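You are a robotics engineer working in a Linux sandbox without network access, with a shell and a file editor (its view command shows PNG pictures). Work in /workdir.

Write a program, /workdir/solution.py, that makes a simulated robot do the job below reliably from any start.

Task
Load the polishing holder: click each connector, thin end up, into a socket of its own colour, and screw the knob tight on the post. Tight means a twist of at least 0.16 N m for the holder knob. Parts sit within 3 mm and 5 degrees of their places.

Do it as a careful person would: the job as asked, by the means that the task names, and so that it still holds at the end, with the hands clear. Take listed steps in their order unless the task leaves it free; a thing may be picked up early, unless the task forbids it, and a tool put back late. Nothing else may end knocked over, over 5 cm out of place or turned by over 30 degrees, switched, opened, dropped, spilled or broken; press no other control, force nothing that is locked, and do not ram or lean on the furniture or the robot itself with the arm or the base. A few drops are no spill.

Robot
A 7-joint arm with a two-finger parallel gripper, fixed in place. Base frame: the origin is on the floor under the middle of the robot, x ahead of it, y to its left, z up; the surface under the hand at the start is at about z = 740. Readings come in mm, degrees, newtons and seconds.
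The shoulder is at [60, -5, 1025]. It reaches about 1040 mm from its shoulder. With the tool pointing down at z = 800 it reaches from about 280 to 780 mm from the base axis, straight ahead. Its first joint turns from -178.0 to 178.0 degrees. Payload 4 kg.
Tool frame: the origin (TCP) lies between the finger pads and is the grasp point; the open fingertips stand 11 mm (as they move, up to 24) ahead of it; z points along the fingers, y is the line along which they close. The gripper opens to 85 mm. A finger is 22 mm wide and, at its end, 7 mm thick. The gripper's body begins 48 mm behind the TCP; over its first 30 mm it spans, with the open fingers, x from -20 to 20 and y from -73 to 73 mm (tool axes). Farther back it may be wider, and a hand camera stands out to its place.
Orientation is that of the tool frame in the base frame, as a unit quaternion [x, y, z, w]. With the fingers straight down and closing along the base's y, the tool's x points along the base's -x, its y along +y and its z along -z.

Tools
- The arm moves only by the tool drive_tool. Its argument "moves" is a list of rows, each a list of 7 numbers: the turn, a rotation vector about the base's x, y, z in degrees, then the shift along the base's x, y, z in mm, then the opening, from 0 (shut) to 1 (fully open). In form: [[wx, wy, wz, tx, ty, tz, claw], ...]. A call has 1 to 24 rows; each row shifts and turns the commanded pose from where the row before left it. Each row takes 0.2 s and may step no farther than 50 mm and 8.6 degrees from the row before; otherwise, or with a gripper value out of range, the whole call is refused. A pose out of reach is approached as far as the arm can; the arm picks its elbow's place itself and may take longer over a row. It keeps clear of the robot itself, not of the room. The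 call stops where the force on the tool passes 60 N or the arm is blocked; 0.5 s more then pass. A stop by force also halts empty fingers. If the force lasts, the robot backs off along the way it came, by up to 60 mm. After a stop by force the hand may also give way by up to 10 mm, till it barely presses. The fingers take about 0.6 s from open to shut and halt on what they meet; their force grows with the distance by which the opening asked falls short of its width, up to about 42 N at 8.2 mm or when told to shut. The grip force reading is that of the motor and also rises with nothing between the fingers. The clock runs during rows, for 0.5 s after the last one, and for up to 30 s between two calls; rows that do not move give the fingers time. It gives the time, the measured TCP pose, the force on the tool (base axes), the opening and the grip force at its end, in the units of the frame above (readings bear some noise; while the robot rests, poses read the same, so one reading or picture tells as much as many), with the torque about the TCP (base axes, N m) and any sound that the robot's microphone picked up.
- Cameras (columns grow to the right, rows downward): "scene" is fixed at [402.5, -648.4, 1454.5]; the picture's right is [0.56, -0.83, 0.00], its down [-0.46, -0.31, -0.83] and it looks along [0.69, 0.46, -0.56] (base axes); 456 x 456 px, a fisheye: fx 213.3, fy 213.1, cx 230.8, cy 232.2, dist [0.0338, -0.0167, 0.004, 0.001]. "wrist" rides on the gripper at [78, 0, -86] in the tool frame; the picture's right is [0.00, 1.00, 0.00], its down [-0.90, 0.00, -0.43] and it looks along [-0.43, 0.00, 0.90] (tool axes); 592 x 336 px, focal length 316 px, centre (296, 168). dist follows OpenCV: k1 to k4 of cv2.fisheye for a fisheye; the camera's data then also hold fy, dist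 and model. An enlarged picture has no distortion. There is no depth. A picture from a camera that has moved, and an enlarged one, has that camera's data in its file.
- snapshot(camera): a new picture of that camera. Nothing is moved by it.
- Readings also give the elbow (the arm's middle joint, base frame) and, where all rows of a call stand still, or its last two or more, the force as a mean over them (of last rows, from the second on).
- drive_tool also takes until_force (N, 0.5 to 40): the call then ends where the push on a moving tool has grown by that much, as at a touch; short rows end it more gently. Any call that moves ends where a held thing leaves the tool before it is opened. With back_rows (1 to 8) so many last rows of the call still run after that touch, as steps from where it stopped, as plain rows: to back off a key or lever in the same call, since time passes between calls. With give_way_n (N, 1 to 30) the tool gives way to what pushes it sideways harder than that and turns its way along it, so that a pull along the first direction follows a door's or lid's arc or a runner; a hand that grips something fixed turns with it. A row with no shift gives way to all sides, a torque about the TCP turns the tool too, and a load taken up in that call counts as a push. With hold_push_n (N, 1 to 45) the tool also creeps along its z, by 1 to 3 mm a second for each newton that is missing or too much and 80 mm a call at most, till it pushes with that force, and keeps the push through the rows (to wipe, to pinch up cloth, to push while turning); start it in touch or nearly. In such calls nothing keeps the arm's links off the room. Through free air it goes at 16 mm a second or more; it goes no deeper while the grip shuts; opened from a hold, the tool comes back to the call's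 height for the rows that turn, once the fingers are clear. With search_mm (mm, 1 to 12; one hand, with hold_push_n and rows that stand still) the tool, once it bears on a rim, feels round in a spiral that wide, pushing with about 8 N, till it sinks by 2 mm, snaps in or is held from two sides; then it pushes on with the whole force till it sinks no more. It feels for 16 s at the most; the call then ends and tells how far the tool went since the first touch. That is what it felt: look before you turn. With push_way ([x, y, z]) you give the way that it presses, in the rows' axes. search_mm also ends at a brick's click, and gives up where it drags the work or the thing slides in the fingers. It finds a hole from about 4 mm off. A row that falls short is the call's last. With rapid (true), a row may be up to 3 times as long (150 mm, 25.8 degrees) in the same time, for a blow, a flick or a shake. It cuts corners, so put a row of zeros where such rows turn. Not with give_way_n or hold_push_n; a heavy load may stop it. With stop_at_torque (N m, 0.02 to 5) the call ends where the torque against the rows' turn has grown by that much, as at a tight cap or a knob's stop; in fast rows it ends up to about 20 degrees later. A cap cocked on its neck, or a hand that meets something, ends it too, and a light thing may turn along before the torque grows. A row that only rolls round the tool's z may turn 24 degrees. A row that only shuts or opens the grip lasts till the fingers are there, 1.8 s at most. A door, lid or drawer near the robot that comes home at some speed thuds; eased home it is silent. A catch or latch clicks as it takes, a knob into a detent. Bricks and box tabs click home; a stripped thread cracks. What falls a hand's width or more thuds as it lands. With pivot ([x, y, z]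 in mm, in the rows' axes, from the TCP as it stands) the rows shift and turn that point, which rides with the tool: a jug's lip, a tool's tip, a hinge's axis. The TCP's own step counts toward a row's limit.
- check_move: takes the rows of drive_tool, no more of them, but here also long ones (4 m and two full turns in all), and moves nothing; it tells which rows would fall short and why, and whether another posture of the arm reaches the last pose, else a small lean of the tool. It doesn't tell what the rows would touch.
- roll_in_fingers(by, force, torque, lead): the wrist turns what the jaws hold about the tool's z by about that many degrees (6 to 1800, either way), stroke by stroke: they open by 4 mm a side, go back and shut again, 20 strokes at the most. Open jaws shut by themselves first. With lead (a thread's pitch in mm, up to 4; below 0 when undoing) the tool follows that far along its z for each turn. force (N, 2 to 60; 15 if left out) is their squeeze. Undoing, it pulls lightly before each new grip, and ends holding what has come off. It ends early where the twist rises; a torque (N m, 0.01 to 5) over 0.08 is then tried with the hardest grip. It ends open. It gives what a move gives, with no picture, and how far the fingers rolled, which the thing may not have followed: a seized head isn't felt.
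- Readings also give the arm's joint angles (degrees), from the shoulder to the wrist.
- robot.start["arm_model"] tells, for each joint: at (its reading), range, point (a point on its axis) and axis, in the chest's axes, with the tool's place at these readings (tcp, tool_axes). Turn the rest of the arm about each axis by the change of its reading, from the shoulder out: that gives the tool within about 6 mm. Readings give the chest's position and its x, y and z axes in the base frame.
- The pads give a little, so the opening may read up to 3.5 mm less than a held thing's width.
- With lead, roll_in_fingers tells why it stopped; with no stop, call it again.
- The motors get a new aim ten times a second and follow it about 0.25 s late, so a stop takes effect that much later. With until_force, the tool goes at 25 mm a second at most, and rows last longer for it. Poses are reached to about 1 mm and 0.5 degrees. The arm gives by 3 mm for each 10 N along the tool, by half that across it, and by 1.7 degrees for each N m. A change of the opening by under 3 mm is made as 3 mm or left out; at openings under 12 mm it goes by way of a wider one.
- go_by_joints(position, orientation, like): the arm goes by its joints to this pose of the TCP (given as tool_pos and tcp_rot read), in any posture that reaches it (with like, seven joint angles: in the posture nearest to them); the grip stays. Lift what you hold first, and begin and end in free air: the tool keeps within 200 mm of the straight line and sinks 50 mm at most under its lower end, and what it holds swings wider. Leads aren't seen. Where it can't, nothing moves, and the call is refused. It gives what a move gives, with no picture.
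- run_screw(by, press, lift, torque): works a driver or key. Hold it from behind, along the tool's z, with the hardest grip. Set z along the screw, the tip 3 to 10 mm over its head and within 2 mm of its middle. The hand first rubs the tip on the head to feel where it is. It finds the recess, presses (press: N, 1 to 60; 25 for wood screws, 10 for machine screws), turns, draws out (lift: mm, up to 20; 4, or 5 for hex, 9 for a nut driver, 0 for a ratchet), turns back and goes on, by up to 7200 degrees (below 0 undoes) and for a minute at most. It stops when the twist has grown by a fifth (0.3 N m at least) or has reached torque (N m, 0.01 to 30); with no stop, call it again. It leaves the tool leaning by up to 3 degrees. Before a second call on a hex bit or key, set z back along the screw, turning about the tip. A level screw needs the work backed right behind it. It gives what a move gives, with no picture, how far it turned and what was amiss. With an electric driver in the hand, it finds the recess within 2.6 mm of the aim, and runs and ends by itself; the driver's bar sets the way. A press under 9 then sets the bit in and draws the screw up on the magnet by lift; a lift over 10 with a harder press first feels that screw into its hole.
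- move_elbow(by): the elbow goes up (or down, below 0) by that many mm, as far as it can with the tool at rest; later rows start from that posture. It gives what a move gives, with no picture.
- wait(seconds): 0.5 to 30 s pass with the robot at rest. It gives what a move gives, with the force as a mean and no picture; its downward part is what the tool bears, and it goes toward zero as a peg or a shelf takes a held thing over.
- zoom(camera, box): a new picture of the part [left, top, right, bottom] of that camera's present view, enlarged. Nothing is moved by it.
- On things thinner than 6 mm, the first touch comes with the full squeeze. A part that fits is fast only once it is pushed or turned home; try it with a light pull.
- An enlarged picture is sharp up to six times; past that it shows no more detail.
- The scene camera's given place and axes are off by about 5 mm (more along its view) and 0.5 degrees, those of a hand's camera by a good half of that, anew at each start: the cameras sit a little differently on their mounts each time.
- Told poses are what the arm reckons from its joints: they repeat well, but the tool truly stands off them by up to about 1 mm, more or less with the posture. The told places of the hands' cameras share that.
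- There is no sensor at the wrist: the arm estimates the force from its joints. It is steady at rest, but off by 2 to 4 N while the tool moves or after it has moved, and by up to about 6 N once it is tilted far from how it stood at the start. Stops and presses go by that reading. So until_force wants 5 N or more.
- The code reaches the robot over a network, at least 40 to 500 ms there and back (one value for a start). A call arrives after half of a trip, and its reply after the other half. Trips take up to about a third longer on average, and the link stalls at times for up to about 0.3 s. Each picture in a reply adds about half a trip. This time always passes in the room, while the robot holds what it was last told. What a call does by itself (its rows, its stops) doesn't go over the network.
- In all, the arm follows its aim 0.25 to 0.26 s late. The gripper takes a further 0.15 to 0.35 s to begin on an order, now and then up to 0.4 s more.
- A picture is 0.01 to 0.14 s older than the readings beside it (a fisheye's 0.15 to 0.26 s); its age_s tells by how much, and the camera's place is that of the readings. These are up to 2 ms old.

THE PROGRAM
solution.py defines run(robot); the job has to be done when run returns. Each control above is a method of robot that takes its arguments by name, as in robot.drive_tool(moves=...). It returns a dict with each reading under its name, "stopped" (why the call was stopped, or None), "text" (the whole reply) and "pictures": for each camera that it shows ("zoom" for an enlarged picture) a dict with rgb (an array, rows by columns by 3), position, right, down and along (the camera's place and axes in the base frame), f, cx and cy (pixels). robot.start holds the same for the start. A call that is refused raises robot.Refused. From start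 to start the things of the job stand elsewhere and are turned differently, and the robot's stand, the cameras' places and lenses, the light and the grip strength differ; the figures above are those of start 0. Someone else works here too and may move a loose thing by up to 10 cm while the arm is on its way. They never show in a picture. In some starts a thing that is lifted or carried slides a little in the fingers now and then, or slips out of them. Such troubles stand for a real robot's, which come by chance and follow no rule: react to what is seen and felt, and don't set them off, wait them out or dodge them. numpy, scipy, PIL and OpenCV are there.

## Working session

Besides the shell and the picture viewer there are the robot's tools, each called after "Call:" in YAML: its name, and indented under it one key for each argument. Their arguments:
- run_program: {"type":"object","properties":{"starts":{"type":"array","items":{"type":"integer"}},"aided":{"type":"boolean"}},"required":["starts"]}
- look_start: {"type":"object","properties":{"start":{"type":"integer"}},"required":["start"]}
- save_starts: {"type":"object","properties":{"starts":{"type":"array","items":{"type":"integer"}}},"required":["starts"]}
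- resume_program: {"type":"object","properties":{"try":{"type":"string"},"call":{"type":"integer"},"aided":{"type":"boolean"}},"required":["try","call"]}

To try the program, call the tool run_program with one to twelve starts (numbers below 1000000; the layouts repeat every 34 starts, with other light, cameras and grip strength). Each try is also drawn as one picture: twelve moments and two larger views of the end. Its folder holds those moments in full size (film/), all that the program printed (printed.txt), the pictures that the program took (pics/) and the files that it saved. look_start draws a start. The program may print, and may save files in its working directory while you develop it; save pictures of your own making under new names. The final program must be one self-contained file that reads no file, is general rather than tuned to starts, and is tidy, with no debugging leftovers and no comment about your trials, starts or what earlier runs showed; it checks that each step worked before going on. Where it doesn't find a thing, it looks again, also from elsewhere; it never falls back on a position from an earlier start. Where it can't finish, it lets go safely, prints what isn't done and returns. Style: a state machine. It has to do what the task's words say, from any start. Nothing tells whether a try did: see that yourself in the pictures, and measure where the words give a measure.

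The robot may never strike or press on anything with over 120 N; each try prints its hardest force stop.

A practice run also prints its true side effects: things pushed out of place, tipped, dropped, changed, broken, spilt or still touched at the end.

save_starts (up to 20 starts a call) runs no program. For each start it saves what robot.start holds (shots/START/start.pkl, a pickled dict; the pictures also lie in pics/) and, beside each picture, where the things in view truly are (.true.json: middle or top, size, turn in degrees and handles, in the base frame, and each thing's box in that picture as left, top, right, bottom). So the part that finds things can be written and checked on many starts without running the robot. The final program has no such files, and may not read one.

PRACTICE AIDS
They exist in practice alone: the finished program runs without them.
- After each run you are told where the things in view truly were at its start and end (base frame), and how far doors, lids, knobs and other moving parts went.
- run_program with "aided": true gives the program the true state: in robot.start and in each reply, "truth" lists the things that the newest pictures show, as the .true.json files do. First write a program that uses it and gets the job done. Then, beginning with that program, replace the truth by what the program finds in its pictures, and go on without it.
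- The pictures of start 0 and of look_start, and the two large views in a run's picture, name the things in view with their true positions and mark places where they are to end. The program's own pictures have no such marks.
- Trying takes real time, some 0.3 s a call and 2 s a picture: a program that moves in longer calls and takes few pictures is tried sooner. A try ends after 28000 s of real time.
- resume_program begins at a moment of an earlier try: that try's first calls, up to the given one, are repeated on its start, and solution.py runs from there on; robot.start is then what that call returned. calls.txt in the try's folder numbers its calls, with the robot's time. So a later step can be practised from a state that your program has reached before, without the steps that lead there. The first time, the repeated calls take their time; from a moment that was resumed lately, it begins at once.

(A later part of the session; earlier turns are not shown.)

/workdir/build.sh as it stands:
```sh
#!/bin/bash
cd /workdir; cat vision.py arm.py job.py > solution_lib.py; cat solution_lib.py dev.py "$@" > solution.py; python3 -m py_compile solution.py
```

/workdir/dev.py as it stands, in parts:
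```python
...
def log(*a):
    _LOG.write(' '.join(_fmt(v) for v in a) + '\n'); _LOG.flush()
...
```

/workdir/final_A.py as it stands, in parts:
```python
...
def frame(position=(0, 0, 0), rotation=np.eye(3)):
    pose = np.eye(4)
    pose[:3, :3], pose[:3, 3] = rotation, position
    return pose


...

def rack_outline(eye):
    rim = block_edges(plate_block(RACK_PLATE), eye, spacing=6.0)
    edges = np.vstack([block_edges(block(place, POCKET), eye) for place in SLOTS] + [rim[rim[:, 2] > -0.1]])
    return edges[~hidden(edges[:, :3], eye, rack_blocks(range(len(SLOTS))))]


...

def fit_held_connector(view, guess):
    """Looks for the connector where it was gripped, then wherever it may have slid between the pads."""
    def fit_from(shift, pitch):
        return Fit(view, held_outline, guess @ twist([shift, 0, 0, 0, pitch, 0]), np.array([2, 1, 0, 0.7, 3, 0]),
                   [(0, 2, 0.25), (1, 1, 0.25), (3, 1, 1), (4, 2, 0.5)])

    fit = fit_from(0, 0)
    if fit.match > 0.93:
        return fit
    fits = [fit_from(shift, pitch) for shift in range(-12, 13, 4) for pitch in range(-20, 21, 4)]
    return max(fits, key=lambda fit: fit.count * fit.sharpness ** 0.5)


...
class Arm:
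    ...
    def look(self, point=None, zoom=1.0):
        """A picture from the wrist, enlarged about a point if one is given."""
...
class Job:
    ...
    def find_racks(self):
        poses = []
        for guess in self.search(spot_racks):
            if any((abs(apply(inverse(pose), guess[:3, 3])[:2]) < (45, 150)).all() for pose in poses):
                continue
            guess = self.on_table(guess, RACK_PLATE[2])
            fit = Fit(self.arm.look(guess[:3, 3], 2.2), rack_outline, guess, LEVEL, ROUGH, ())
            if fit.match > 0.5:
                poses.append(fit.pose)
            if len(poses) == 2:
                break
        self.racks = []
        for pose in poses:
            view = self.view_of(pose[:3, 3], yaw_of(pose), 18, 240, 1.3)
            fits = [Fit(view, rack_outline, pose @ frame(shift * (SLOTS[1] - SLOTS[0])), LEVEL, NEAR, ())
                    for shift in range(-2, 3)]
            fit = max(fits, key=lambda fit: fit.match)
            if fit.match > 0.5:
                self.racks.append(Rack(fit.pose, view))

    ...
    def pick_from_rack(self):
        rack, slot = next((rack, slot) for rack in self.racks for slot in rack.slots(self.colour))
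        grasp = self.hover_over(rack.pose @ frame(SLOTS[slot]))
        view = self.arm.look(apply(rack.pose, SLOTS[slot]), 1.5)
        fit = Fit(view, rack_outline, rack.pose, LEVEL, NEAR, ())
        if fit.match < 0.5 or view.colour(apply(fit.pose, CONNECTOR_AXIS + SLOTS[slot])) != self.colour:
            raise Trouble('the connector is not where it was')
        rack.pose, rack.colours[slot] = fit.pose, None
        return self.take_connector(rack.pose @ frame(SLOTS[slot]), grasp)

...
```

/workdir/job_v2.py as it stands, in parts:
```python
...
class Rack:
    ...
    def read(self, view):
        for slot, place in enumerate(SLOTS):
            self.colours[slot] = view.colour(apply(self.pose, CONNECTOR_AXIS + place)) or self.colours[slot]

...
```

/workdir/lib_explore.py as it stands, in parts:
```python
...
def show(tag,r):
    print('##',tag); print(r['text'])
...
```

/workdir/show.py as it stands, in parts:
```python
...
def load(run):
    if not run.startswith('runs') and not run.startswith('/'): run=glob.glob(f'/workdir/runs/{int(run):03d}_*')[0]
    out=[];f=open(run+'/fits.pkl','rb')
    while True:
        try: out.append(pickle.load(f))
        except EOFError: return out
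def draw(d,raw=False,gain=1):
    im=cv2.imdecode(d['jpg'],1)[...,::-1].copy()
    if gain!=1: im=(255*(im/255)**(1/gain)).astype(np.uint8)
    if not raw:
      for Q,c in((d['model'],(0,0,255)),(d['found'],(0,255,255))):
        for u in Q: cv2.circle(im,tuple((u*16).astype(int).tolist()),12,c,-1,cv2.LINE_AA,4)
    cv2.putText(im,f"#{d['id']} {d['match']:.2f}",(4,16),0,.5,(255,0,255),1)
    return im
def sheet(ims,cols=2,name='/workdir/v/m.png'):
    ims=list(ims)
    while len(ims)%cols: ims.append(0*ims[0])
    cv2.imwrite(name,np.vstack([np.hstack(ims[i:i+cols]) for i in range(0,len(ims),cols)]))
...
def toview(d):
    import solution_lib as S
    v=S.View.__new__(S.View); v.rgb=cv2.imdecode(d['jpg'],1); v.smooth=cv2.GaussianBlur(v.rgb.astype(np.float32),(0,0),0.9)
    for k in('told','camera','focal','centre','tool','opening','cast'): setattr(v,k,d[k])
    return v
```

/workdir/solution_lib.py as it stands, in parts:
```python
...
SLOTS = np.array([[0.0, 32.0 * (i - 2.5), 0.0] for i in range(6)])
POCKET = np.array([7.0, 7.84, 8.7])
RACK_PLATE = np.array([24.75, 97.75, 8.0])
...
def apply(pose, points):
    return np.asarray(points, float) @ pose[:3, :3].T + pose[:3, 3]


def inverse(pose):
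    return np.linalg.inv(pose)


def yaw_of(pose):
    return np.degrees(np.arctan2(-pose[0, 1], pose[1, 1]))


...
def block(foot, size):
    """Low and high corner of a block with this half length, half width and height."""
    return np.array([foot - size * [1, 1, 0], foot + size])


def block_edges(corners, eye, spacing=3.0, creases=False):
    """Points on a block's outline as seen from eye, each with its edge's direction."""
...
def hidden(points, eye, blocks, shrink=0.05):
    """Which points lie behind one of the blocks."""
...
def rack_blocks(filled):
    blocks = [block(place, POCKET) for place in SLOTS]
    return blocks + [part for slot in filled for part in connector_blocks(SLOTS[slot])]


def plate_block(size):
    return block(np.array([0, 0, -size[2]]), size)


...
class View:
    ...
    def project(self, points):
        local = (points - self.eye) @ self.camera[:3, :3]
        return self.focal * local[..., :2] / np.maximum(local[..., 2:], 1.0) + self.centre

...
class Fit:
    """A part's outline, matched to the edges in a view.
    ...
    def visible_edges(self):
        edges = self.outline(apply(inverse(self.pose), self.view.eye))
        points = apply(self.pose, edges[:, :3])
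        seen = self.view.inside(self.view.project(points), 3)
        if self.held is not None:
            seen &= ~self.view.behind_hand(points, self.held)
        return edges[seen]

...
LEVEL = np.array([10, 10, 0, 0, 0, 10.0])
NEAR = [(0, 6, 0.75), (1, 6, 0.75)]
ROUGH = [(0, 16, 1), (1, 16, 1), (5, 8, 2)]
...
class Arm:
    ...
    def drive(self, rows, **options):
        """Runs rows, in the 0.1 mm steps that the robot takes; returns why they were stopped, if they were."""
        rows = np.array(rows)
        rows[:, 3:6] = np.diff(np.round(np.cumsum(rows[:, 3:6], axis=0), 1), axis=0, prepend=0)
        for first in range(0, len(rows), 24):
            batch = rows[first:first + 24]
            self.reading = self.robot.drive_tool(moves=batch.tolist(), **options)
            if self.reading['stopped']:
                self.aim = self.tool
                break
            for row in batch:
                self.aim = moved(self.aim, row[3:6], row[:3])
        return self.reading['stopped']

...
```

```bash
cd /workdir && cat resume.py; cat show.py | head -40; awk '{print $1,$2,$4}' runs/031_start109/calls.txt | sed -n 470,600p | tr '\n' ';' | sed 's/drive_tool/d/g'
```

```text
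# practice only: begin with all connectors in
_run = run
class _R:
    def __init__(s, r):
        s.r = r; s.start = dict(r.wait(seconds=0.5)); s.start['pictures'] = r.snapshot(camera='wrist')['pictures']; s.start.update({'arm_model': {'point': [0, [63.8, -3.8, 0]]}, 'chest position': [0, 0, 1025]})
    def __getattr__(s, k): return getattr(s.r, k)
_ji = Job.__init__
def _j(self, robot): _ji(self, robot); self.filled = set(range(12))
Job.__init__ = _j
def run(robot): _run(_R(robot))
"""show.py rundir id id ... [-c cols] [-raw]: draws fits into v/m.png"""
import pickle,sys,cv2,numpy as np,glob
def load(run):
    if not run.startswith('runs') and not run.startswith('/'): run=glob.glob(f'/workdir/runs/{int(run):03d}_*')[0]
    out=[];f=open(run+'/fits.pkl','rb')
    while True:
        try: out.append(pickle.load(f))
        except EOFError: return out
def draw(d,raw=False,gain=1):
    im=cv2.imdecode(d['jpg'],1)[...,::-1].copy()
    if gain!=1: im=(255*(im/255)**(1/gain)).astype(np.uint8)
    if not raw:
      for Q,c in((d['model'],(0,0,255)),(d['found'],(0,255,255))):
        for u in Q: cv2.circle(im,tuple((u*16).astype(int).tolist()),12,c,-1,cv2.LINE_AA,4)
    cv2.putText(im,f"#{d['id']} {d['match']:.2f}",(4,16),0,.5,(255,0,255),1)
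    return im
def sheet(ims,cols=2,name='/workdir/v/m.png'):
    ims=list(ims)
    while len(ims)%cols: ims.append(0*ims[0])
    cv2.imwrite(name,np.vstack([np.hstack(ims[i:i+cols]) for i in range(0,len(ims),cols)]))
if __name__=='__main__':
    D=load(sys.argv[1]); sheet([draw(D[int(k)],'-raw' in sys.argv) for k in sys.argv[2:] if k[0]!='-'])
def toview(d):
    import solution_lib as S
    v=S.View.__new__(S.View); v.rgb=cv2.imdecode(d['jpg'],1); v.smooth=cv2.GaussianBlur(v.rgb.astype(np.float32),(0,0),0.9)
    for k in('told','camera','focal','centre','tool','opening','cast'): setattr(v,k,d[k])
    return v
470 816.2 d;471 817.6 d;472 818.9 d;473 819.8 d;474 820.7 d;475 821.6 d;476 822.5 d;477 824.0 d;478 824.9 d;479 825.8 d;480 826.8 d;481 827.7 d;482 829.0 d;483 830.9 d;484 832.2 d;485 833.9 d;486 838.0 d;487 839.5 d;488 843.9 d;489 845.1 d;490 846.9 d;491 849.6 d;492 851.4 d;493 853.9 d;494 855.2 d;495 857.4 d;496 858.3 d;497 859.2 d;498 860.1 d;499 861.0 d;500 862.3 d;501 863.6 d;502 864.9 d;503 866.2 d;504 867.5 d;505 869.0 d;506 869.9 d;507 870.8 d;508 871.7 d;509 872.6 d;510 874.6 d;511 875.5 d;512 876.4 d;513 877.4 d;514 878.3 d;515 879.5 d;516 880.9 d;517 882.1 d;518 884.0 d;519 885.0 d;520 886.7 d;521 888.1 d;522 889.4 d;523 891.1 d;524 892.0 d;525 892.9 d;526 893.8 d;527 894.7 d;528 896.1 d;529 897.4 d;530 898.7 d;531 899.9 d;532 901.2 d;533 902.5 d;534 903.8 d;535 904.8 d;536 905.7 d;537 906.6 d;538 907.6 d;539 909.1 d;540 910.0 d;541 910.9 d;542 911.8 d;543 912.8 d;544 914.2 d;545 916.1 d;546 919.4 d;547 919.6 zoom;548 922.7 d;549 922.9 snapshot;550 926.5 zoom;551 927.0 zoom;552 930.5 d;553 930.7 zoom;554 934.7 d;555 934.9 zoom;556 938.2 d;557 938.4 zoom;558 941.0 d;559 941.3 zoom;560 941.5 zoom;561 943.6 d;562 947.1 d;563 948.8 d;564 950.5 d;565 951.5 d;566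 953.2 d;567 954.5 d;568 955.8 d;569 957.8 d;570 958.7 d;571 959.6 d;572 960.5 d;573 961.5 d;574 962.8 d;575 964.0 d;576 965.3 d;577 966.6 d;578 967.9 d;579 969.2 d;580 970.5 d;581 971.8 d;582 972.7 d;583 973.7 d;584 974.6 d;585 975.5 d;586 977.1 d;587 978.0 d;588 979.0 d;589 979.9 d;590 980.8 d;591 982.3 d;592 983.8 d;
```

```bash
cd /workdir && python3 show.py runs/032_start120 25 39 206 378 19 286
```

```text
(no output)
```

View /workdir/v/m.png

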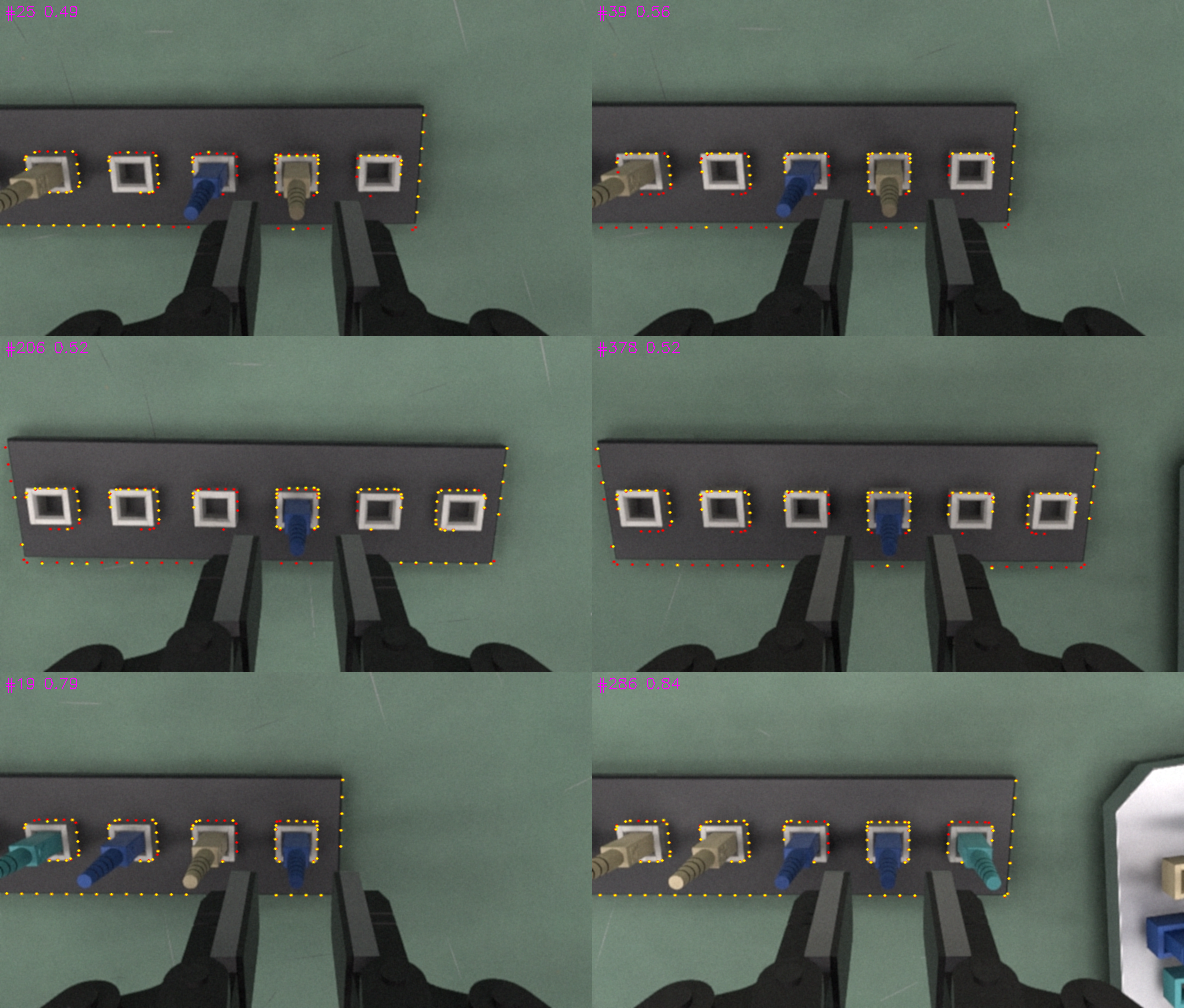

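```bash
cd /workdir && cat > t13.py <<'E'
import glob,sys,numpy as np,show,pickle
import solution_lib as S
from solution_lib import *
from multiprocessing import Pool
def make(pc, rc):
    def outline(eye):
        rim = block_edges(plate_block(RACK_PLATE), eye, spacing=6.0, creases=rc)
        pk=[block_edges(block(place, POCKET), eye, creases=bool(pc)) for place in SLOTS]
        pk=np.vstack(pk)
        if pc==2: pk=pk[pk[:,2]>POCKET[2]-0.1]
        edges = np.vstack([pk, rim[rim[:, 2] > -0.1]])
        return edges[~hidden(edges[:, :3], eye, rack_blocks(range(len(SLOTS))))]
    return outline
V={'old':make(0,False),'crease':make(1,True),'tops':make(2,True),'pk':make(1,False),'topsonly':make(2,False)}
def job(run):
    try: D=show.load(run)
    except Exception as e: return []
    out=[]
    for d in D:
        if d['kind']=='rack_outline' and abs(d['focal']/316-1.5)<0.1 and d['opening']<30:
            v=show.toview(d); r={}
            for k,o in V.items():
                f=Fit(v,o,d['guess'],LEVEL,NEAR,())
                r[k]=(f.match,apply(inverse(d['guess']),f.pose[:3,3])[:2],yaw_of(f.pose)-yaw_of(d['guess']))
            out.append((run,d['id'],r))
    return out
if __name__=='__main__':
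    runs=[r[:-9] for r in sorted(glob.glob('runs/0[123]*/fits.pkl')) if int(r[5:8])>=15]
    with Pool(6) as p: R=sum(p.map(job,runs),[])
    pickle.dump(R,open('t13.pkl','wb'))
    print(len(R))
    for k in V:
        m=np.array([r[k][0] for _,_,r in R]); s=np.array([r[k][1] for _,_,r in R])
        print(k,'match pct',np.percentile(m,[0,1,5,50]).round(2),'dx pct',np.percentile(s[:,0],[0,1,5,50,95,99,100]).round(1),'dy',np.percentile(s[:,1],[0,5,50,95,100]).round(1))
    for run,i,r in R:
        if r['old'][0]<0.6 or '032_start120' in run or any(r[k][0]<0.55 for k in ('crease','tops')): print(run[5:],i,' | '.join(f"{r[k][0]:.2f} {r[k][1][0]:.1f}" for k in V))
E
nproc; time python3 t13.py | cut -c1-200 | head -70
```

```text
2
382
old match pct [0.49 0.52 0.67 0.83] dx pct [-2.7 -1.6 -1.1 -0.3  0.6  1.   1.3] dy [-0.8 -0.5 -0.   0.4  0.9]
crease match pct [0.34 0.38 0.53 0.7 ] dx pct [-2.9 -1.6 -1.  -0.1  0.7  1.1  1.3] dy [-0.8 -0.5 -0.   0.4  0.9]
tops match pct [0.43 0.57 0.61 0.74] dx pct [-1.2 -1.1 -0.8 -0.   0.8  1.2  2.2] dy [-1.1 -0.6 -0.   0.5  1. ]
pk match pct [0.44 0.6  0.66 0.78] dx pct [-1.6 -1.2 -0.9 -0.1  0.7  1.1  2.1] dy [-0.8 -0.5 -0.   0.5  0.9]
topsonly match pct [0.63 0.7  0.73 0.87] dx pct [-1.3 -1.1 -0.8 -0.   0.8  1.2  2.2] dy [-1.  -0.6 -0.   0.5  1. ]
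015_start13 14 0.70 -0.6 | 0.44 -2.9 | 0.63 -0.4 | 0.67 -0.5 | 0.81 -0.4
015_start14 13 0.80 -0.2 | 0.46 -0.5 | 0.63 0.1 | 0.73 0.0 | 0.78 0.1
015_start28 19 0.62 -1.4 | 0.51 -1.3 | 0.65 -0.4 | 0.79 -0.5 | 0.84 -0.4
015_start6 13 0.72 -0.1 | 0.54 0.2 | 0.57 0.2 | 0.67 0.1 | 0.73 0.2
015_start7 31 0.67 -0.9 | 0.54 -0.6 | 0.59 -0.5 | 0.61 -0.7 | 0.67 -0.6
015_start7 37 0.65 -0.8 | 0.53 -0.6 | 0.52 -0.5 | 0.60 -0.6 | 0.63 -0.5
018_start15 22 0.80 -0.7 | 0.45 -1.6 | 0.73 -0.5 | 0.75 -0.5 | 0.92 -0.5
018_start15 25 0.57 -0.5 | 0.34 -0.5 | 0.61 0.6 | 0.69 0.6 | 0.78 0.6
018_start15 28 0.54 0.1 | 0.44 0.1 | 0.65 1.2 | 0.48 0.1 | 0.83 1.2
018_start15 40 0.82 0.5 | 0.62 0.7 | 0.43 1.8 | 0.71 0.7 | 0.68 0.8
018_start20 40 0.79 -0.2 | 0.38 -1.1 | 0.59 0.1 | 0.73 0.0 | 0.73 0.1
018_start20 46 0.74 -0.5 | 0.49 -0.5 | 0.61 -0.1 | 0.62 -0.1 | 0.78 -0.1
027_start12 22 0.52 -1.5 | 0.47 -1.3 | 0.73 -0.5 | 0.68 -0.6 | 0.77 -0.6
032_start120 19 0.79 -0.0 | 0.52 -1.8 | 0.71 0.1 | 0.78 0.1 | 0.95 0.1
032_start120 22 0.77 0.1 | 0.35 -0.8 | 0.61 0.4 | 0.67 0.3 | 0.75 0.4
032_start120 25 0.49 -1.7 | 0.42 -1.7 | 0.68 -0.8 | 0.66 -0.8 | 0.87 -0.8
032_start120 39 0.56 -1.9 | 0.69 0.2 | 0.69 0.3 | 0.81 0.2 | 0.90 0.3
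032_start120 200 0.60 1.3 | 0.50 1.3 | 0.62 2.2 | 0.64 2.1 | 0.76 2.2
032_start120 203 0.57 0.3 | 0.48 0.5 | 0.68 0.9 | 0.53 0.4 | 0.89 0.8
032_start120 206 0.52 -1.4 | 0.43 -1.6 | 0.60 -0.3 | 0.44 -1.6 | 0.75 -0.3
032_start120 286 0.84 -0.2 | 0.51 -2.1 | 0.70 0.1 | 0.74 -0.0 | 0.87 0.0
032_start120 289 0.62 -2.2 | 0.36 -1.2 | 0.82 0.0 | 0.69 -0.0 | 0.91 -0.0
032_start120 292 0.51 1.3 | 0.38 0.5 | 0.59 2.2 | 0.59 2.1 | 0.70 2.1
032_start120 295 0.51 -0.6 | 0.43 -0.5 | 0.75 0.4 | 0.68 0.3 | 0.87 0.3
032_start120 298 0.63 0.5 | 0.58 0.6 | 0.93 0.8 | 0.73 0.7 | 0.92 0.7
032_start120 378 0.52 -2.7 | 0.54 -0.4 | 0.66 -0.4 | 0.61 -0.5 | 0.79 -0.4
real	0m39.198s
user	1m15.199s
sys	0m1.050s
```

```bash
cd /workdir && cat > t14.py <<'E'
import glob,sys,numpy as np,show,pickle
from t13 import *
V={k:V[k] for k in('old','topsonly')}
def job(run):
    try: D=show.load(run)
    except Exception as e: return []
    out=[];grp=[]
    for d in D:
        if d['kind']!='rack_outline': continue
        z=d['focal']/316
        if abs(z-2.2)<0.15:
            v=show.toview(d)
            out.append(('far',run,d['id'],{k:(lambda f:(f.match,f.pose))(Fit(v,o,d['guess'],LEVEL,ROUGH,())) for k,o in V.items()}))
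        elif abs(z-1.3)<0.08:
            v=show.toview(d)
            grp.append({k:(lambda f:(f.match,f.pose))(Fit(v,o,d['guess'],LEVEL,NEAR,())) for k,o in V.items()})
            if len(grp)==5: out.append(('over',run,d['id'],grp)); grp=[]
    return out
if __name__=='__main__':
    runs=[r[:-9] for r in sorted(glob.glob('runs/0[123]*/fits.pkl')) if int(r[5:8])>=15]
    with Pool(2) as p: R=sum(p.map(job,runs),[])
    F=[r for r in R if r[0]=='far']; O=[r for r in R if r[0]=='over']
    print(len(F),len(O))
    for k in V:
        print(k,'far',np.percentile([r[3][k][0] for r in F],[0,2,10,50]).round(2))
        M=np.array([sorted(g[k][0] for g in r[3]) for r in O])
        print(k,'over best',np.percentile(M[:,-1],[0,2,10,50]).round(2),'margin',np.percentile(M[:,-1]-M[:,-2],[0,2,10,50]).round(2))
    for _,run,i,r in F:
        dd=np.linalg.norm(r['old'][1][:3,3]-r['topsonly'][1][:3,3])
        if dd>1.5 or min(r['old'][0],r['topsonly'][0])<0.6: print('far',run,i,round(r['old'][0],2),round(r['topsonly'][0],2),round(dd,1))
    for _,run,i,g in O:
        a,b=(max(g,key=lambda x:x[k][0])[k] for k in V)
        dd=np.linalg.norm(a[1][:3,3]-b[1][:3,3])
        if dd>0.7: print('over',run,i,round(a[0],2),round(b[0],2),round(dd,1))
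E
time python3 t14.py | cut -c1-200 | head -70
```

```text
258 234
old far [0.31 0.49 0.61 0.78]
old over best [0.62 0.64 0.66 0.71] margin [0.07 0.11 0.14 0.17]
topsonly far [0.46 0.6  0.73 0.89]
topsonly over best [0.6  0.71 0.79 0.88] margin [0.01 0.12 0.14 0.19]
far runs/015_start13 7 0.49 0.95 1.4
far runs/015_start7 7 0.56 0.78 0.6
far runs/016_start5 6 0.58 0.61 1.1
far runs/016_start5 66 0.59 0.94 0.6
far runs/016_start5 118 0.58 0.9 0.6
far runs/017_start10 24 0.49 0.89 4.0
far runs/018_start17 7 0.59 0.94 0.7
far runs/018_start19 6 0.5 0.98 0.8
far runs/018_start19 199 0.52 1.0 0.7
far runs/018_start19 216 0.54 1.0 0.6
far runs/018_start21 10 0.51 0.64 29.2
far runs/018_start24 7 0.31 0.53 2.7
far runs/021_start20 24 0.64 0.48 2.7
far runs/021_start20 38 0.54 0.52 27.4
far runs/021_start20 52 0.69 0.6 2.8
far runs/021_start20 66 0.7 0.54 2.9
far runs/022_start20 94 0.78 0.79 2.6
far runs/022_start20 108 0.82 0.71 2.5
far runs/022_start20 192 0.79 0.69 2.7
far runs/025_start20 24 0.84 0.82 3.0
far runs/026_start20 24 0.48 0.46 0.5
far runs/026_start20 73 0.77 0.8 2.6
far runs/027_start22 154 0.6 0.92 0.4
far runs/027_start8 103 0.46 0.93 1.3
far runs/027_start8 117 0.48 0.94 1.5
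far runs/028_start19 6 0.53 1.0 0.8
far runs/028_start19 51 0.5 1.0 0.7
real	1m33.840s
user	2m43.158s
sys	0m6.814s
```

```bash
cd /workdir && cat > t15.py <<'E'
from t13 import *
import cv2
o=V['topsonly']
ims=[]
for run,i in (('runs/021_start20',24),('runs/021_start20',38),('runs/026_start20',24),('runs/018_start24',7),('runs/018_start21',10),('runs/016_start5',6)):
    d=dict(show.load(run)[i]); v=show.toview(d); f=Fit(v,o,d['guess'],LEVEL,ROUGH,())
    d['model']=v.project(apply(f.pose,f.visible_edges()[:,:3])); d['found']=f.found; d['match']=f.match
    ims.append(show.draw(d))
show.sheet(ims)
for run in [r[:-9] for r in sorted(glob.glob('runs/0[123]*/fits.pkl')) if int(r[5:8])>=15]:
    D=[d for d in show.load(run) if d['kind']=='rack_outline' and abs(d['focal']/316-1.3)<.08]
    for k in range(0,len(D),5):
        m=[Fit(show.toview(d),o,d['guess'],LEVEL,NEAR,()).match for d in D[k:k+5]] if 'start20' in run or 'start21' in run or 'start7' in run else [1,0]
        s=sorted(m)
        if s[-1]-s[-2]<.1 or s[-1]<.7: print(run,D[k]['id'],np.round(m,2),np.round([d['match'] for d in D[k:k+5]],2))
E
python3 t15.py
```

```text
runs/021_start20 25 [0.51 0.51 0.66 0.52 0.46] [0.61 0.68 0.86 0.66 0.55]
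runs/022_start20 123 [0.44 0.51 0.63 0.49 0.4 ] [0.56 0.64 0.81 0.6  0.49]
runs/022_start20 137 [0.59 0.51 0.6  0.46 0.41] [0.55 0.68 0.88 0.67 0.57]
```

View /workdir/v/m.png

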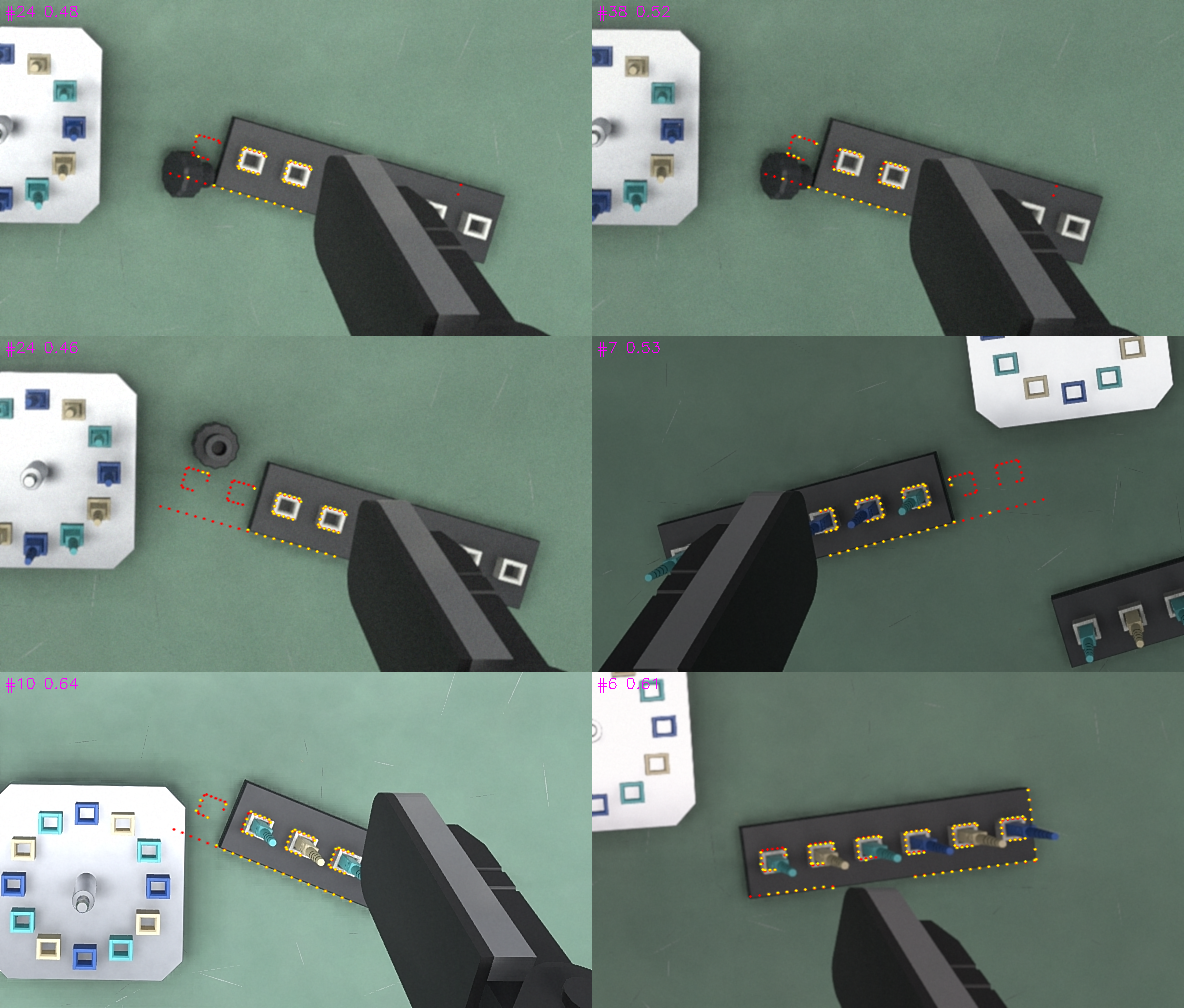

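```bash
cd /workdir && cat > t15.py <<'E'
from t13 import *
import cv2
ims=[]
for run,i in (('runs/021_start20',27),('runs/022_start20',139)):
  for o in (V['topsonly'],V['old']):
    d=dict(show.load(run)[i]); v=show.toview(d); f=Fit(v,o,d['guess'],LEVEL,NEAR,())
    d['model']=v.project(apply(f.pose,f.visible_edges()[:,:3])); d['found']=f.found; d['match']=f.match
    print(f.pose[:3,3],yaw_of(f.pose))
    ims.append(show.draw(d))
show.sheet(ims)
E
python3 t15.py
```

```text
[563.15424763 308.82222971 748.0067488 ] 2.665197099995469
[563.00501163 308.80158146 748.00674395] 2.6693946931520176
[563.81232494 308.7127334  747.42037072] 2.718754752090506
[563.69029239 308.77391405 747.42036211] 2.70312679932773
```

View /workdir/v/m.png

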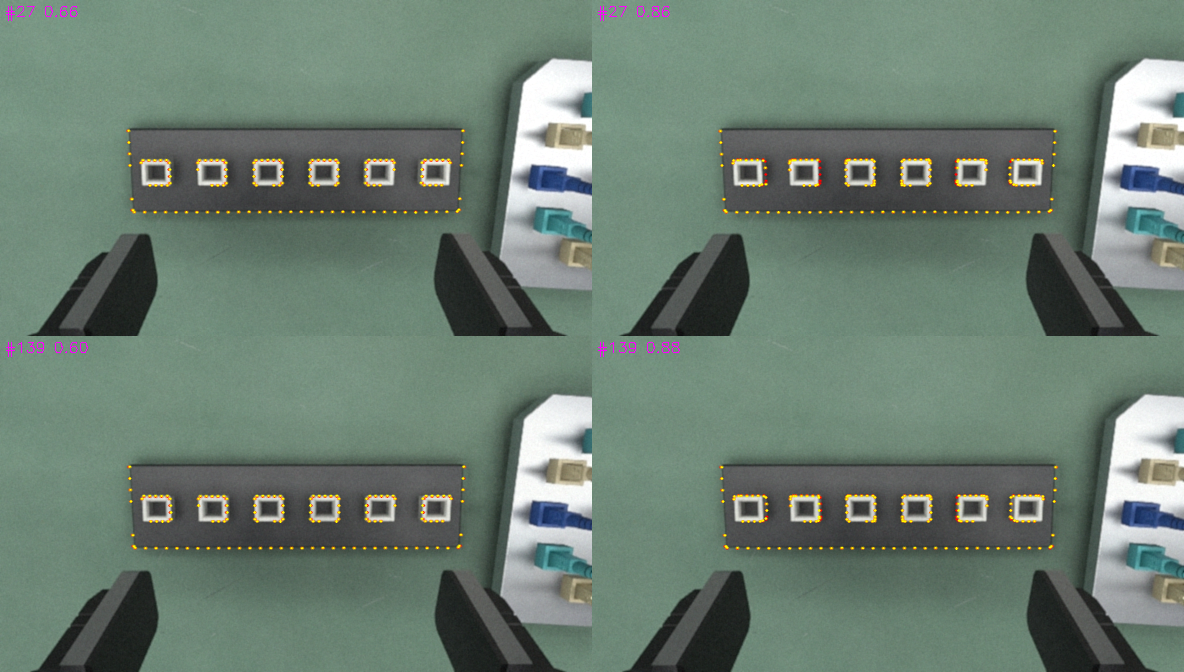

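```bash
cd /workdir && python3 - <<'E'
def rep(f, pairs):
    s=open(f).read()
    for a,b in pairs:
        assert s.count(a)==1,(a,s.count(a))
        s=s.replace(a,b)
    open(f,'w').write(s)
rep('vision.py',[
("""def rack_outline(eye):
    rim = block_edges(plate_block(RACK_PLATE), eye, spacing=6.0)
    edges = np.vstack([block_edges(block(place, POCKET), eye) for place in SLOTS] + [rim[rim[:, 2] > -0.1]])
""","""def rack_outline(eye, dark_walls):
    rim = block_edges(plate_block(RACK_PLATE), eye, spacing=6.0)
    pockets = np.vstack([block_edges(block(place, POCKET), eye, creases=dark_walls) for place in SLOTS])
    if dark_walls:
        pockets = pockets[pockets[:, 2] > POCKET[2] - 0.1]
    edges = np.vstack([pockets, rim[rim[:, 2] > -0.1]])
"""),
("""def fit_held_connector(view, guess):
""","""def fit_rack(view, guess, search=NEAR):
    \"\"\"The pockets' walls are as light as their rims or, in shade, as dark as the plate; both are tried.\"\"\"
    outlines = [functools.partial(rack_outline, dark_walls=dark) for dark in (False, True)]
    return max((Fit(view, outline, guess, LEVEL, search, ()) for outline in outlines), key=lambda fit: fit.match)


def fit_held_connector(view, guess):
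"""),
])
rep('job.py',[
("Fit(self.arm.look(guess[:3, 3], 2.2), rack_outline, guess, LEVEL, ROUGH, ())","fit_rack(self.arm.look(guess[:3, 3], 2.2), guess, ROUGH)"),
("""            fits = [Fit(view, rack_outline, pose @ frame(shift * (SLOTS[1] - SLOTS[0])), LEVEL, NEAR, ())
                    for shift in range(-2, 3)]
""","""            fits = [fit_rack(view, pose @ frame(shift * (SLOTS[1] - SLOTS[0]))) for shift in range(-2, 3)]
"""),
("Fit(view, rack_outline, rack.pose, LEVEL, NEAR, ())","fit_rack(view, rack.pose)"),
])
E
./build.sh
cat > margins.py <<'E'
"""margins.py RUN: lowest matches and notable events per start"""
import glob,re,sys,numpy as np
for f in sorted(glob.glob(f'/workdir/runs/{int(sys.argv[1]):03d}_*/log.txt')):
    L=open(f,errors='ignore').read().split('\n')
    def ms(p): return [float(m) for l in L if l.startswith(p) for m in re.findall(r' m(\d\.\d+) ',l)[:1]]
    hov=[l for l in L if l.startswith(' hover')]
    hm=[float(l.split(']')[2].split()[0]) for l in hov]
    sh=[np.linalg.norm([float(x) for x in l.split('[')[1].split(']')[0].split()]) for l in hov]
    tr=[np.linalg.norm([float(x) for x in l.split('true [')[1].split(']')[0].split()][:2]) for l in hov if 'true [' in l]
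    print(f.split('/')[-2],' '.join(f"{n} {min(ms(p),default=9):.2f}" for n,p in (('rack','rack ['),('pick','pick '),('holder',' holder'),('check','check holder'),('knob','knob '))),
          f'held {min(hm,default=9):.2f} shift {max(sh,default=0):.1f} err {max(tr,default=0):.1f}', 'gauges',sum(l.startswith(' gauged') for l in L),'noclick',sum(l.startswith(' push False') for l in L))
    for l in L:
        if l.startswith(('TROUBLE',' tighten','END','carved',' held knob')): print('    ',l[:150])
E
python3 margins.py 32
```

```text
032_start109 rack 0.70 pick 0.75 holder 0.97 check 0.97 knob 0.75 held 0.96 shift 1.3 err 2.1 gauges 0 noclick 0
      held knob 59 0.6185230762483627 0.8933333333333333 true [0.29 0.47 0.31] tilt 0
      tighten 14 [0.22 0.26 0.28 0.33 0.4  0.64] 0.65 2170
     END 12 True 729.3
032_start120 rack 0.88 pick 0.49 holder 0.95 check 0.97 knob 0.67 held 0.91 shift 3.2 err 1.1 gauges 2 noclick 0
     TROUBLE pick_from_rack the connector is not where it was 138.9 [598, -100, 832] [-4, 39, 10, 94, -10, 38, 7] 19.9
      held knob 466 0.44087779945144095 0.958904109589041 true [0.55 0.42 0.02] tilt 0
      tighten 4 [0.23 0.32 0.41 0.52] 0.27 2154
      tighten 6 [0.3  0.3  0.27 0.33 0.22 0.47] 0.48 2169
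     END 12 True 973.2
```

Call:
run_program:
  starts: [120,32,1003,2011,3017,4021]
  aided: true

```text
start 120: the program ran to its end; ended at 856 s after 388 calls; force stops 0; side effects: none; picture: runs/033_start120/film.png
truly, at the start (base frame, mm): polishing holder middle [648.0, 151.0, 772.0], turned -83.0 degrees; beige connector middle [623.0, -7.0, 772.0], turned -102.0 degrees; blue connector middle [610.0, -70.0, 772.0], turned -102.0 degrees; blue connector middle [597.0, -133.0, 772.0], turned -102.0 degrees; teal connector middle [617.0, -39.0, 772.0], turned -102.0 degrees; beige connector middle [604.0, -102.0, 772.0], turned -102.0 degrees; teal connector middle [630.0, 24.0, 772.0], turned -102.0 degrees; holder knob middle [727.0, 38.0, 754.0], turned -57.0 degrees; rubber strip middle [570.0, -365.0, 744.0], turned -88.0 degrees; brass ring bar middle [625.0, -370.0, 744.0], turned -94.0 degrees; connector rack middle [613.0, -55.0, 748.0], turned -102.0 degrees; clamp bar middle [680.0, -370.0, 744.0], turned -87.0 degrees; fixture plate middle [625.0, -540.0, 766.0], turned -90.0 degrees
truly, at the end (base frame, mm): polishing holder middle [648.0, 151.0, 772.0], turned -83.0 degrees; blue connector middle [654.0, 104.0, 783.0], turned -82.0 degrees; beige connector middle [666.0, 196.0, 783.0], turned -83.0 degrees; teal connector middle [610.0, 122.0, 783.0], turned -82.0 degrees; blue connector middle [641.0, 199.0, 783.0], turned -82.0 degrees; beige connector middle [603.0, 170.0, 783.0], turned -83.0 degrees; teal connector middle [618.0, 189.0, 783.0], turned -82.0 degrees; blue connector middle [695.0, 157.0, 783.0], turned -82.0 degrees; beige connector middle [629.0, 107.0, 783.0], turned -83.0 degrees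; teal connector middle [686.0, 180.0, 783.0], turned -82.0 degrees; blue connector middle [600.0, 145.0, 782.0], turned -82.0 degrees; beige connector middle [692.0, 133.0, 783.0], turned -82.0 degrees; teal connector middle [677.0, 113.0, 783.0], turned -82.0 degrees; holder knob middle [648.0, 151.0, 808.0], turned 13.0 degrees; connector rack middle [679.0, 355.0, 748.0], turned -92.0 degrees; leaflet middle [903.0, 236.0, 873.0], turned -100.0 degrees
Done: all connectors are clicked in and the knob is tight.

start 32: the program ran to its end; ended at 679 s after 386 calls; force stops 0; side effects: none; picture: runs/033_start32/film.png
truly, at the start (base frame, mm): polishing holder middle [607.0, 146.0, 772.0], turned -88.0 degrees; beige connector middle [482.0, 107.0, 772.0], turned -96.0 degrees; blue connector middle [475.0, 43.0, 772.0], turned -96.0 degrees; blue connector middle [468.0, -21.0, 772.0], turned -96.0 degrees; teal connector middle [479.0, 75.0, 772.0], turned -96.0 degrees; beige connector middle [472.0, 11.0, 772.0], turned -96.0 degrees; teal connector middle [486.0, 138.0, 772.0], turned -96.0 degrees; holder knob middle [656.0, -37.0, 754.0], turned -111.0 degrees; connector rack middle [477.0, 59.0, 748.0], turned -96.0 degrees; rubber strip middle [520.0, -365.0, 744.0], turned -88.0 degrees; brass ring bar middle [575.0, -370.0, 744.0], turned -94.0 degrees; clamp bar middle [630.0, -370.0, 744.0], turned -87.0 degrees
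truly, at the end (base frame, mm): polishing holder middle [607.0, 146.0, 772.0], turned -88.0 degrees; blue connector middle [609.0, 98.0, 782.0], turned -89.0 degrees; beige connector middle [630.0, 188.0, 783.0], turned -88.0 degrees; teal connector middle [566.0, 120.0, 783.0], turned -88.0 degrees; blue connector middle [606.0, 194.0, 782.0], turned -89.0 degrees; beige connector middle [565.0, 169.0, 784.0], turned -88.0 degrees; teal connector middle [582.0, 187.0, 782.0], turned -89.0 degrees; blue connector middle [655.0, 147.0, 783.0], turned -89.0 degrees; beige connector middle [584.0, 104.0, 783.0], turned -88.0 degrees; teal connector middle [648.0, 171.0, 783.0], turned -89.0 degrees; blue connector middle [559.0, 145.0, 783.0], turned -88.0 degrees; beige connector middle [649.0, 123.0, 783.0], turned -89.0 degrees; teal connector middle [632.0, 105.0, 783.0], turned -88.0 degrees; holder knob middle [607.0, 146.0, 808.0], turned -30.0 degrees; connector rack middle [475.0, 59.0, 748.0], turned -96.0 degrees; leaflet middle [872.0, 243.0, 873.0], turned -106.0 degrees
Done: all connectors are clicked in and the knob is tight.

start 1003: the program ran to its end; ended at 747 s after 430 calls; force stops 0; side effects: none; picture: runs/033_start1003/film.png
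truly, at the start (base frame, mm): polishing holder middle [663.0, 110.0, 772.0], turned -97.0 degrees; blue connector middle [667.0, 252.0, 772.0], turned -82.0 degrees; beige connector middle [524.0, 57.0, 772.0], turned -88.0 degrees; blue connector middle [526.0, -7.0, 772.0], turned -88.0 degrees; beige connector middle [653.0, 347.0, 772.0], turned -82.0 degrees; teal connector middle [671.0, 220.0, 772.0], turned -82.0 degrees; blue connector middle [528.0, -71.0, 772.0], turned -88.0 degrees; beige connector middle [658.0, 315.0, 772.0], turned -82.0 degrees; teal connector middle [525.0, 25.0, 772.0], turned -88.0 degrees; blue connector middle [662.0, 283.0, 772.0], turned -82.0 degrees; beige connector middle [527.0, -39.0, 772.0], turned -88.0 degrees; teal connector middle [523.0, 89.0, 772.0], turned -88.0 degrees; holder knob middle [669.0, -76.0, 754.0], turned 36.0 degrees; connector rack middle [526.0, 9.0, 748.0], turned -88.0 degrees; connector rack middle [660.0, 299.0, 748.0], turned -82.0 degrees
truly, at the end (base frame, mm): polishing holder middle [663.0, 110.0, 772.0], turned -97.0 degrees; blue connector middle [711.0, 104.0, 783.0], turned -98.0 degrees; beige connector middle [625.0, 139.0, 783.0], turned -97.0 degrees; teal connector middle [682.0, 66.0, 783.0], turned -97.0 degrees; blue connector middle [615.0, 116.0, 783.0], turned -97.0 degrees; beige connector middle [692.0, 148.0, 783.0], turned -97.0 degrees; teal connector middle [707.0, 128.0, 783.0], turned -97.0 degrees; blue connector middle [657.0, 62.0, 783.0], turned -97.0 degrees; beige connector middle [701.0, 81.0, 783.0], turned -97.0 degrees; teal connector middle [645.0, 154.0, 783.0], turned -97.0 degrees; blue connector middle [669.0, 157.0, 783.0], turned -98.0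 degrees; beige connector middle [634.0, 72.0, 783.0], turned -97.0 degrees; teal connector middle [619.0, 91.0, 783.0], turned -97.0 degrees; holder knob middle [663.0, 110.0, 808.0], turned 112.0 degrees; leaflet middle [874.0, 104.0, 873.0], turned -94.0 degrees; connector rack middle [523.0, 10.0, 748.0], turned -88.0 degrees
Done: all connectors are clicked in and the knob is tight.

start 2011: the program ran to its end; ended at 667 s after 375 calls; force stops 0; side effects: none; picture: runs/033_start2011/film.png
truly, at the start (base frame, mm): polishing holder middle [646.0, 72.0, 772.0], turned -86.0 degrees; blue connector middle [573.0, 225.0, 772.0], turned -103.0 degrees; beige connector middle [564.0, -82.0, 772.0], turned -82.0 degrees; teal connector middle [602.0, 350.0, 772.0], turned -103.0 degrees; beige connector middle [595.0, 319.0, 772.0], turned -103.0 degrees; teal connector middle [565.0, 194.0, 772.0], turned -103.0 degrees; beige connector middle [588.0, 288.0, 772.0], turned -103.0 degrees; teal connector middle [569.0, -114.0, 772.0], turned -82.0 degrees; blue connector middle [580.0, 257.0, 772.0], turned -103.0 degrees; teal connector middle [560.0, -51.0, 772.0], turned -82.0 degrees; holder knob middle [797.0, -64.0, 754.0], turned -11.0 degrees; connector rack middle [584.0, 272.0, 748.0], turned -103.0 degrees
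truly, at the end (base frame, mm): polishing holder middle [646.0, 72.0, 772.0], turned -86.0 degrees; blue connector middle [649.0, 24.0, 783.0], turned -86.0 degrees; beige connector middle [667.0, 115.0, 783.0], turned -85.0 degrees; teal connector middle [606.0, 45.0, 783.0], turned -86.0 degrees; blue connector middle [642.0, 120.0, 783.0], turned -86.0 degrees; beige connector middle [602.0, 93.0, 783.0], turned -86.0 degrees; teal connector middle [619.0, 112.0, 783.0], turned -85.0 degrees; blue connector middle [694.0, 76.0, 783.0], turned -86.0 degrees; beige connector middle [625.0, 29.0, 783.0], turned -86.0 degrees; teal connector middle [685.0, 99.0, 783.0], turned -86.0 degrees; blue connector middle [598.0, 68.0, 783.0], turned -86.0 degrees; beige connector middle [689.0, 51.0, 782.0], turned -85.0 degrees; teal connector middle [673.0, 32.0, 783.0], turned -86.0 degrees; holder knob middle [646.0, 72.0, 808.0], turned 60.0 degrees; connector rack middle [582.0, 270.0, 748.0], turned -103.0 degrees; connector rack middle [569.0, -130.0, 748.0], turned -82.0 degrees
Done: all connectors are clicked in and the knob is tight.

start 3017: the program ran to its end; ended at 983 s after 491 calls; force stops 0; side effects: none; picture: runs/033_start3017/film.png
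truly, at the start (base frame, mm): polishing holder middle [623.0, -48.0, 772.0], turned -89.0 degrees; blue connector middle [650.0, 159.0, 772.0], turned -94.0 degrees; beige connector middle [626.0, -238.0, 772.0], turned -70.0 degrees; teal connector middle [659.0, 286.0, 772.0], turned -94.0 degrees; blue connector middle [648.0, -298.0, 772.0], turned -70.0 degrees; beige connector middle [657.0, 254.0, 772.0], turned -94.0 degrees; teal connector middle [648.0, 127.0, 772.0], turned -94.0 degrees; blue connector middle [669.0, -358.0, 772.0], turned -70.0 degrees; beige connector middle [655.0, 222.0, 772.0], turned -94.0 degrees; teal connector middle [637.0, -268.0, 772.0], turned -70.0 degrees; blue connector middle [652.0, 191.0, 772.0], turned -94.0 degrees; beige connector middle [659.0, -328.0, 772.0], turned -70.0 degrees; teal connector middle [615.0, -208.0, 772.0], turned -70.0 degrees; holder knob middle [737.0, -231.0, 754.0], turned 33.0 degrees; connector rack middle [653.0, 207.0, 748.0], turned -94.0 degrees; connector rack middle [642.0, -283.0, 748.0], turned -70.0 degrees
truly, at the end (base frame, mm): polishing holder middle [622.0, -48.0, 772.0], turned -89.0 degrees; blue connector middle [670.0, -47.0, 783.0], turned -89.0 degrees; beige connector middle [581.0, -24.0, 783.0], turned -89.0 degrees; teal connector middle [647.0, -89.0, 783.0], turned -89.0 degrees; blue connector middle [574.0, -48.0, 783.0], turned -89.0 degrees; beige connector middle [646.0, -6.0, 783.0], turned -89.0 degrees; teal connector middle [664.0, -23.0, 783.0], turned -89.0 degrees; blue connector middle [623.0, -96.0, 783.0], turned -89.0 degrees; beige connector middle [664.0, -71.0, 783.0], turned -89.0 degrees; teal connector middle [598.0, -6.0, 783.0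], turned -89.0 degrees; blue connector middle [622.0, 0.0, 783.0], turned -89.0 degrees; beige connector middle [599.0, -90.0, 783.0], turned -90.0 degrees; teal connector middle [581.0, -73.0, 783.0], turned -89.0 degrees; holder knob middle [622.0, -48.0, 808.0], turned -122.0 degrees; leaflet middle [878.0, 54.0, 873.0], turned -92.0 degrees; connector rack middle [640.0, -281.0, 748.0], turned -70.0 degrees
set_knob: stopped in row 16: the held thing left the tool; the commanded pose is now the measured one
Done: all connectors are clicked in and the knob is tight.

start 4021: the program ran to its end; ended at 955 s after 516 calls; force stops 0; side effects: none; picture: runs/033_start4021/film.png
truly, at the start (base frame, mm): polishing holder middle [546.0, 172.0, 772.0], turned -93.0 degrees; beige connector middle [479.0, 2.0, 772.0], turned -72.0 degrees; blue connector middle [499.0, -59.0, 772.0], turned -72.0 degrees; teal connector middle [534.0, 303.0, 772.0], turned -68.0 degrees; blue connector middle [518.0, -120.0, 772.0], turned -72.0 degrees; teal connector middle [489.0, -29.0, 772.0], turned -72.0 degrees; beige connector middle [509.0, -90.0, 772.0], turned -72.0 degrees; teal connector middle [470.0, 32.0, 772.0], turned -72.0 degrees; holder knob middle [606.0, 15.0, 754.0], turned 152.0 degrees; connector rack middle [494.0, -44.0, 748.0], turned -72.0 degrees; rubber strip middle [470.0, -365.0, 744.0], turned -88.0 degrees; leaflet middle [799.0, 123.0, 873.0], turned -102.0 degrees; brass ring bar middle [525.0, -370.0, 744.0], turned -94.0 degrees
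truly, at the end (base frame, mm): polishing holder middle [546.0, 172.0, 772.0], turned -93.0 degrees; blue connector middle [594.0, 169.0, 783.0], turned -95.0 degrees; beige connector middle [506.0, 198.0, 783.0], turned -94.0 degrees; teal connector middle [568.0, 129.0, 783.0], turned -94.0 degrees; blue connector middle [498.0, 174.0, 783.0], turned -94.0 degrees; beige connector middle [573.0, 212.0, 783.0], turned -94.0 degrees; teal connector middle [589.0, 193.0, 783.0], turned -94.0 degrees; blue connector middle [544.0, 124.0, 784.0], turned -94.0 degrees; beige connector middle [586.0, 145.0, 783.0], turned -94.0 degrees; teal connector middle [525.0, 215.0, 783.0], turned -94.0 degrees; blue connector middle [549.0, 220.0, 783.0], turned -94.0 degrees; beige connector middle [520.0, 132.0, 783.0], turned -94.0 degrees; teal connector middle [503.0, 150.0, 783.0], turned -94.0 degrees; holder knob middle [546.0, 172.0, 808.0], turned -6.0 degrees; leaflet middle [799.0, 123.0, 873.0], turned -102.0 degrees; connector rack middle [502.0, 376.0, 748.0], turned -68.0 degrees
pick_knob: the knob is not where it was
Done: all connectors are clicked in and the knob is tight.
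```

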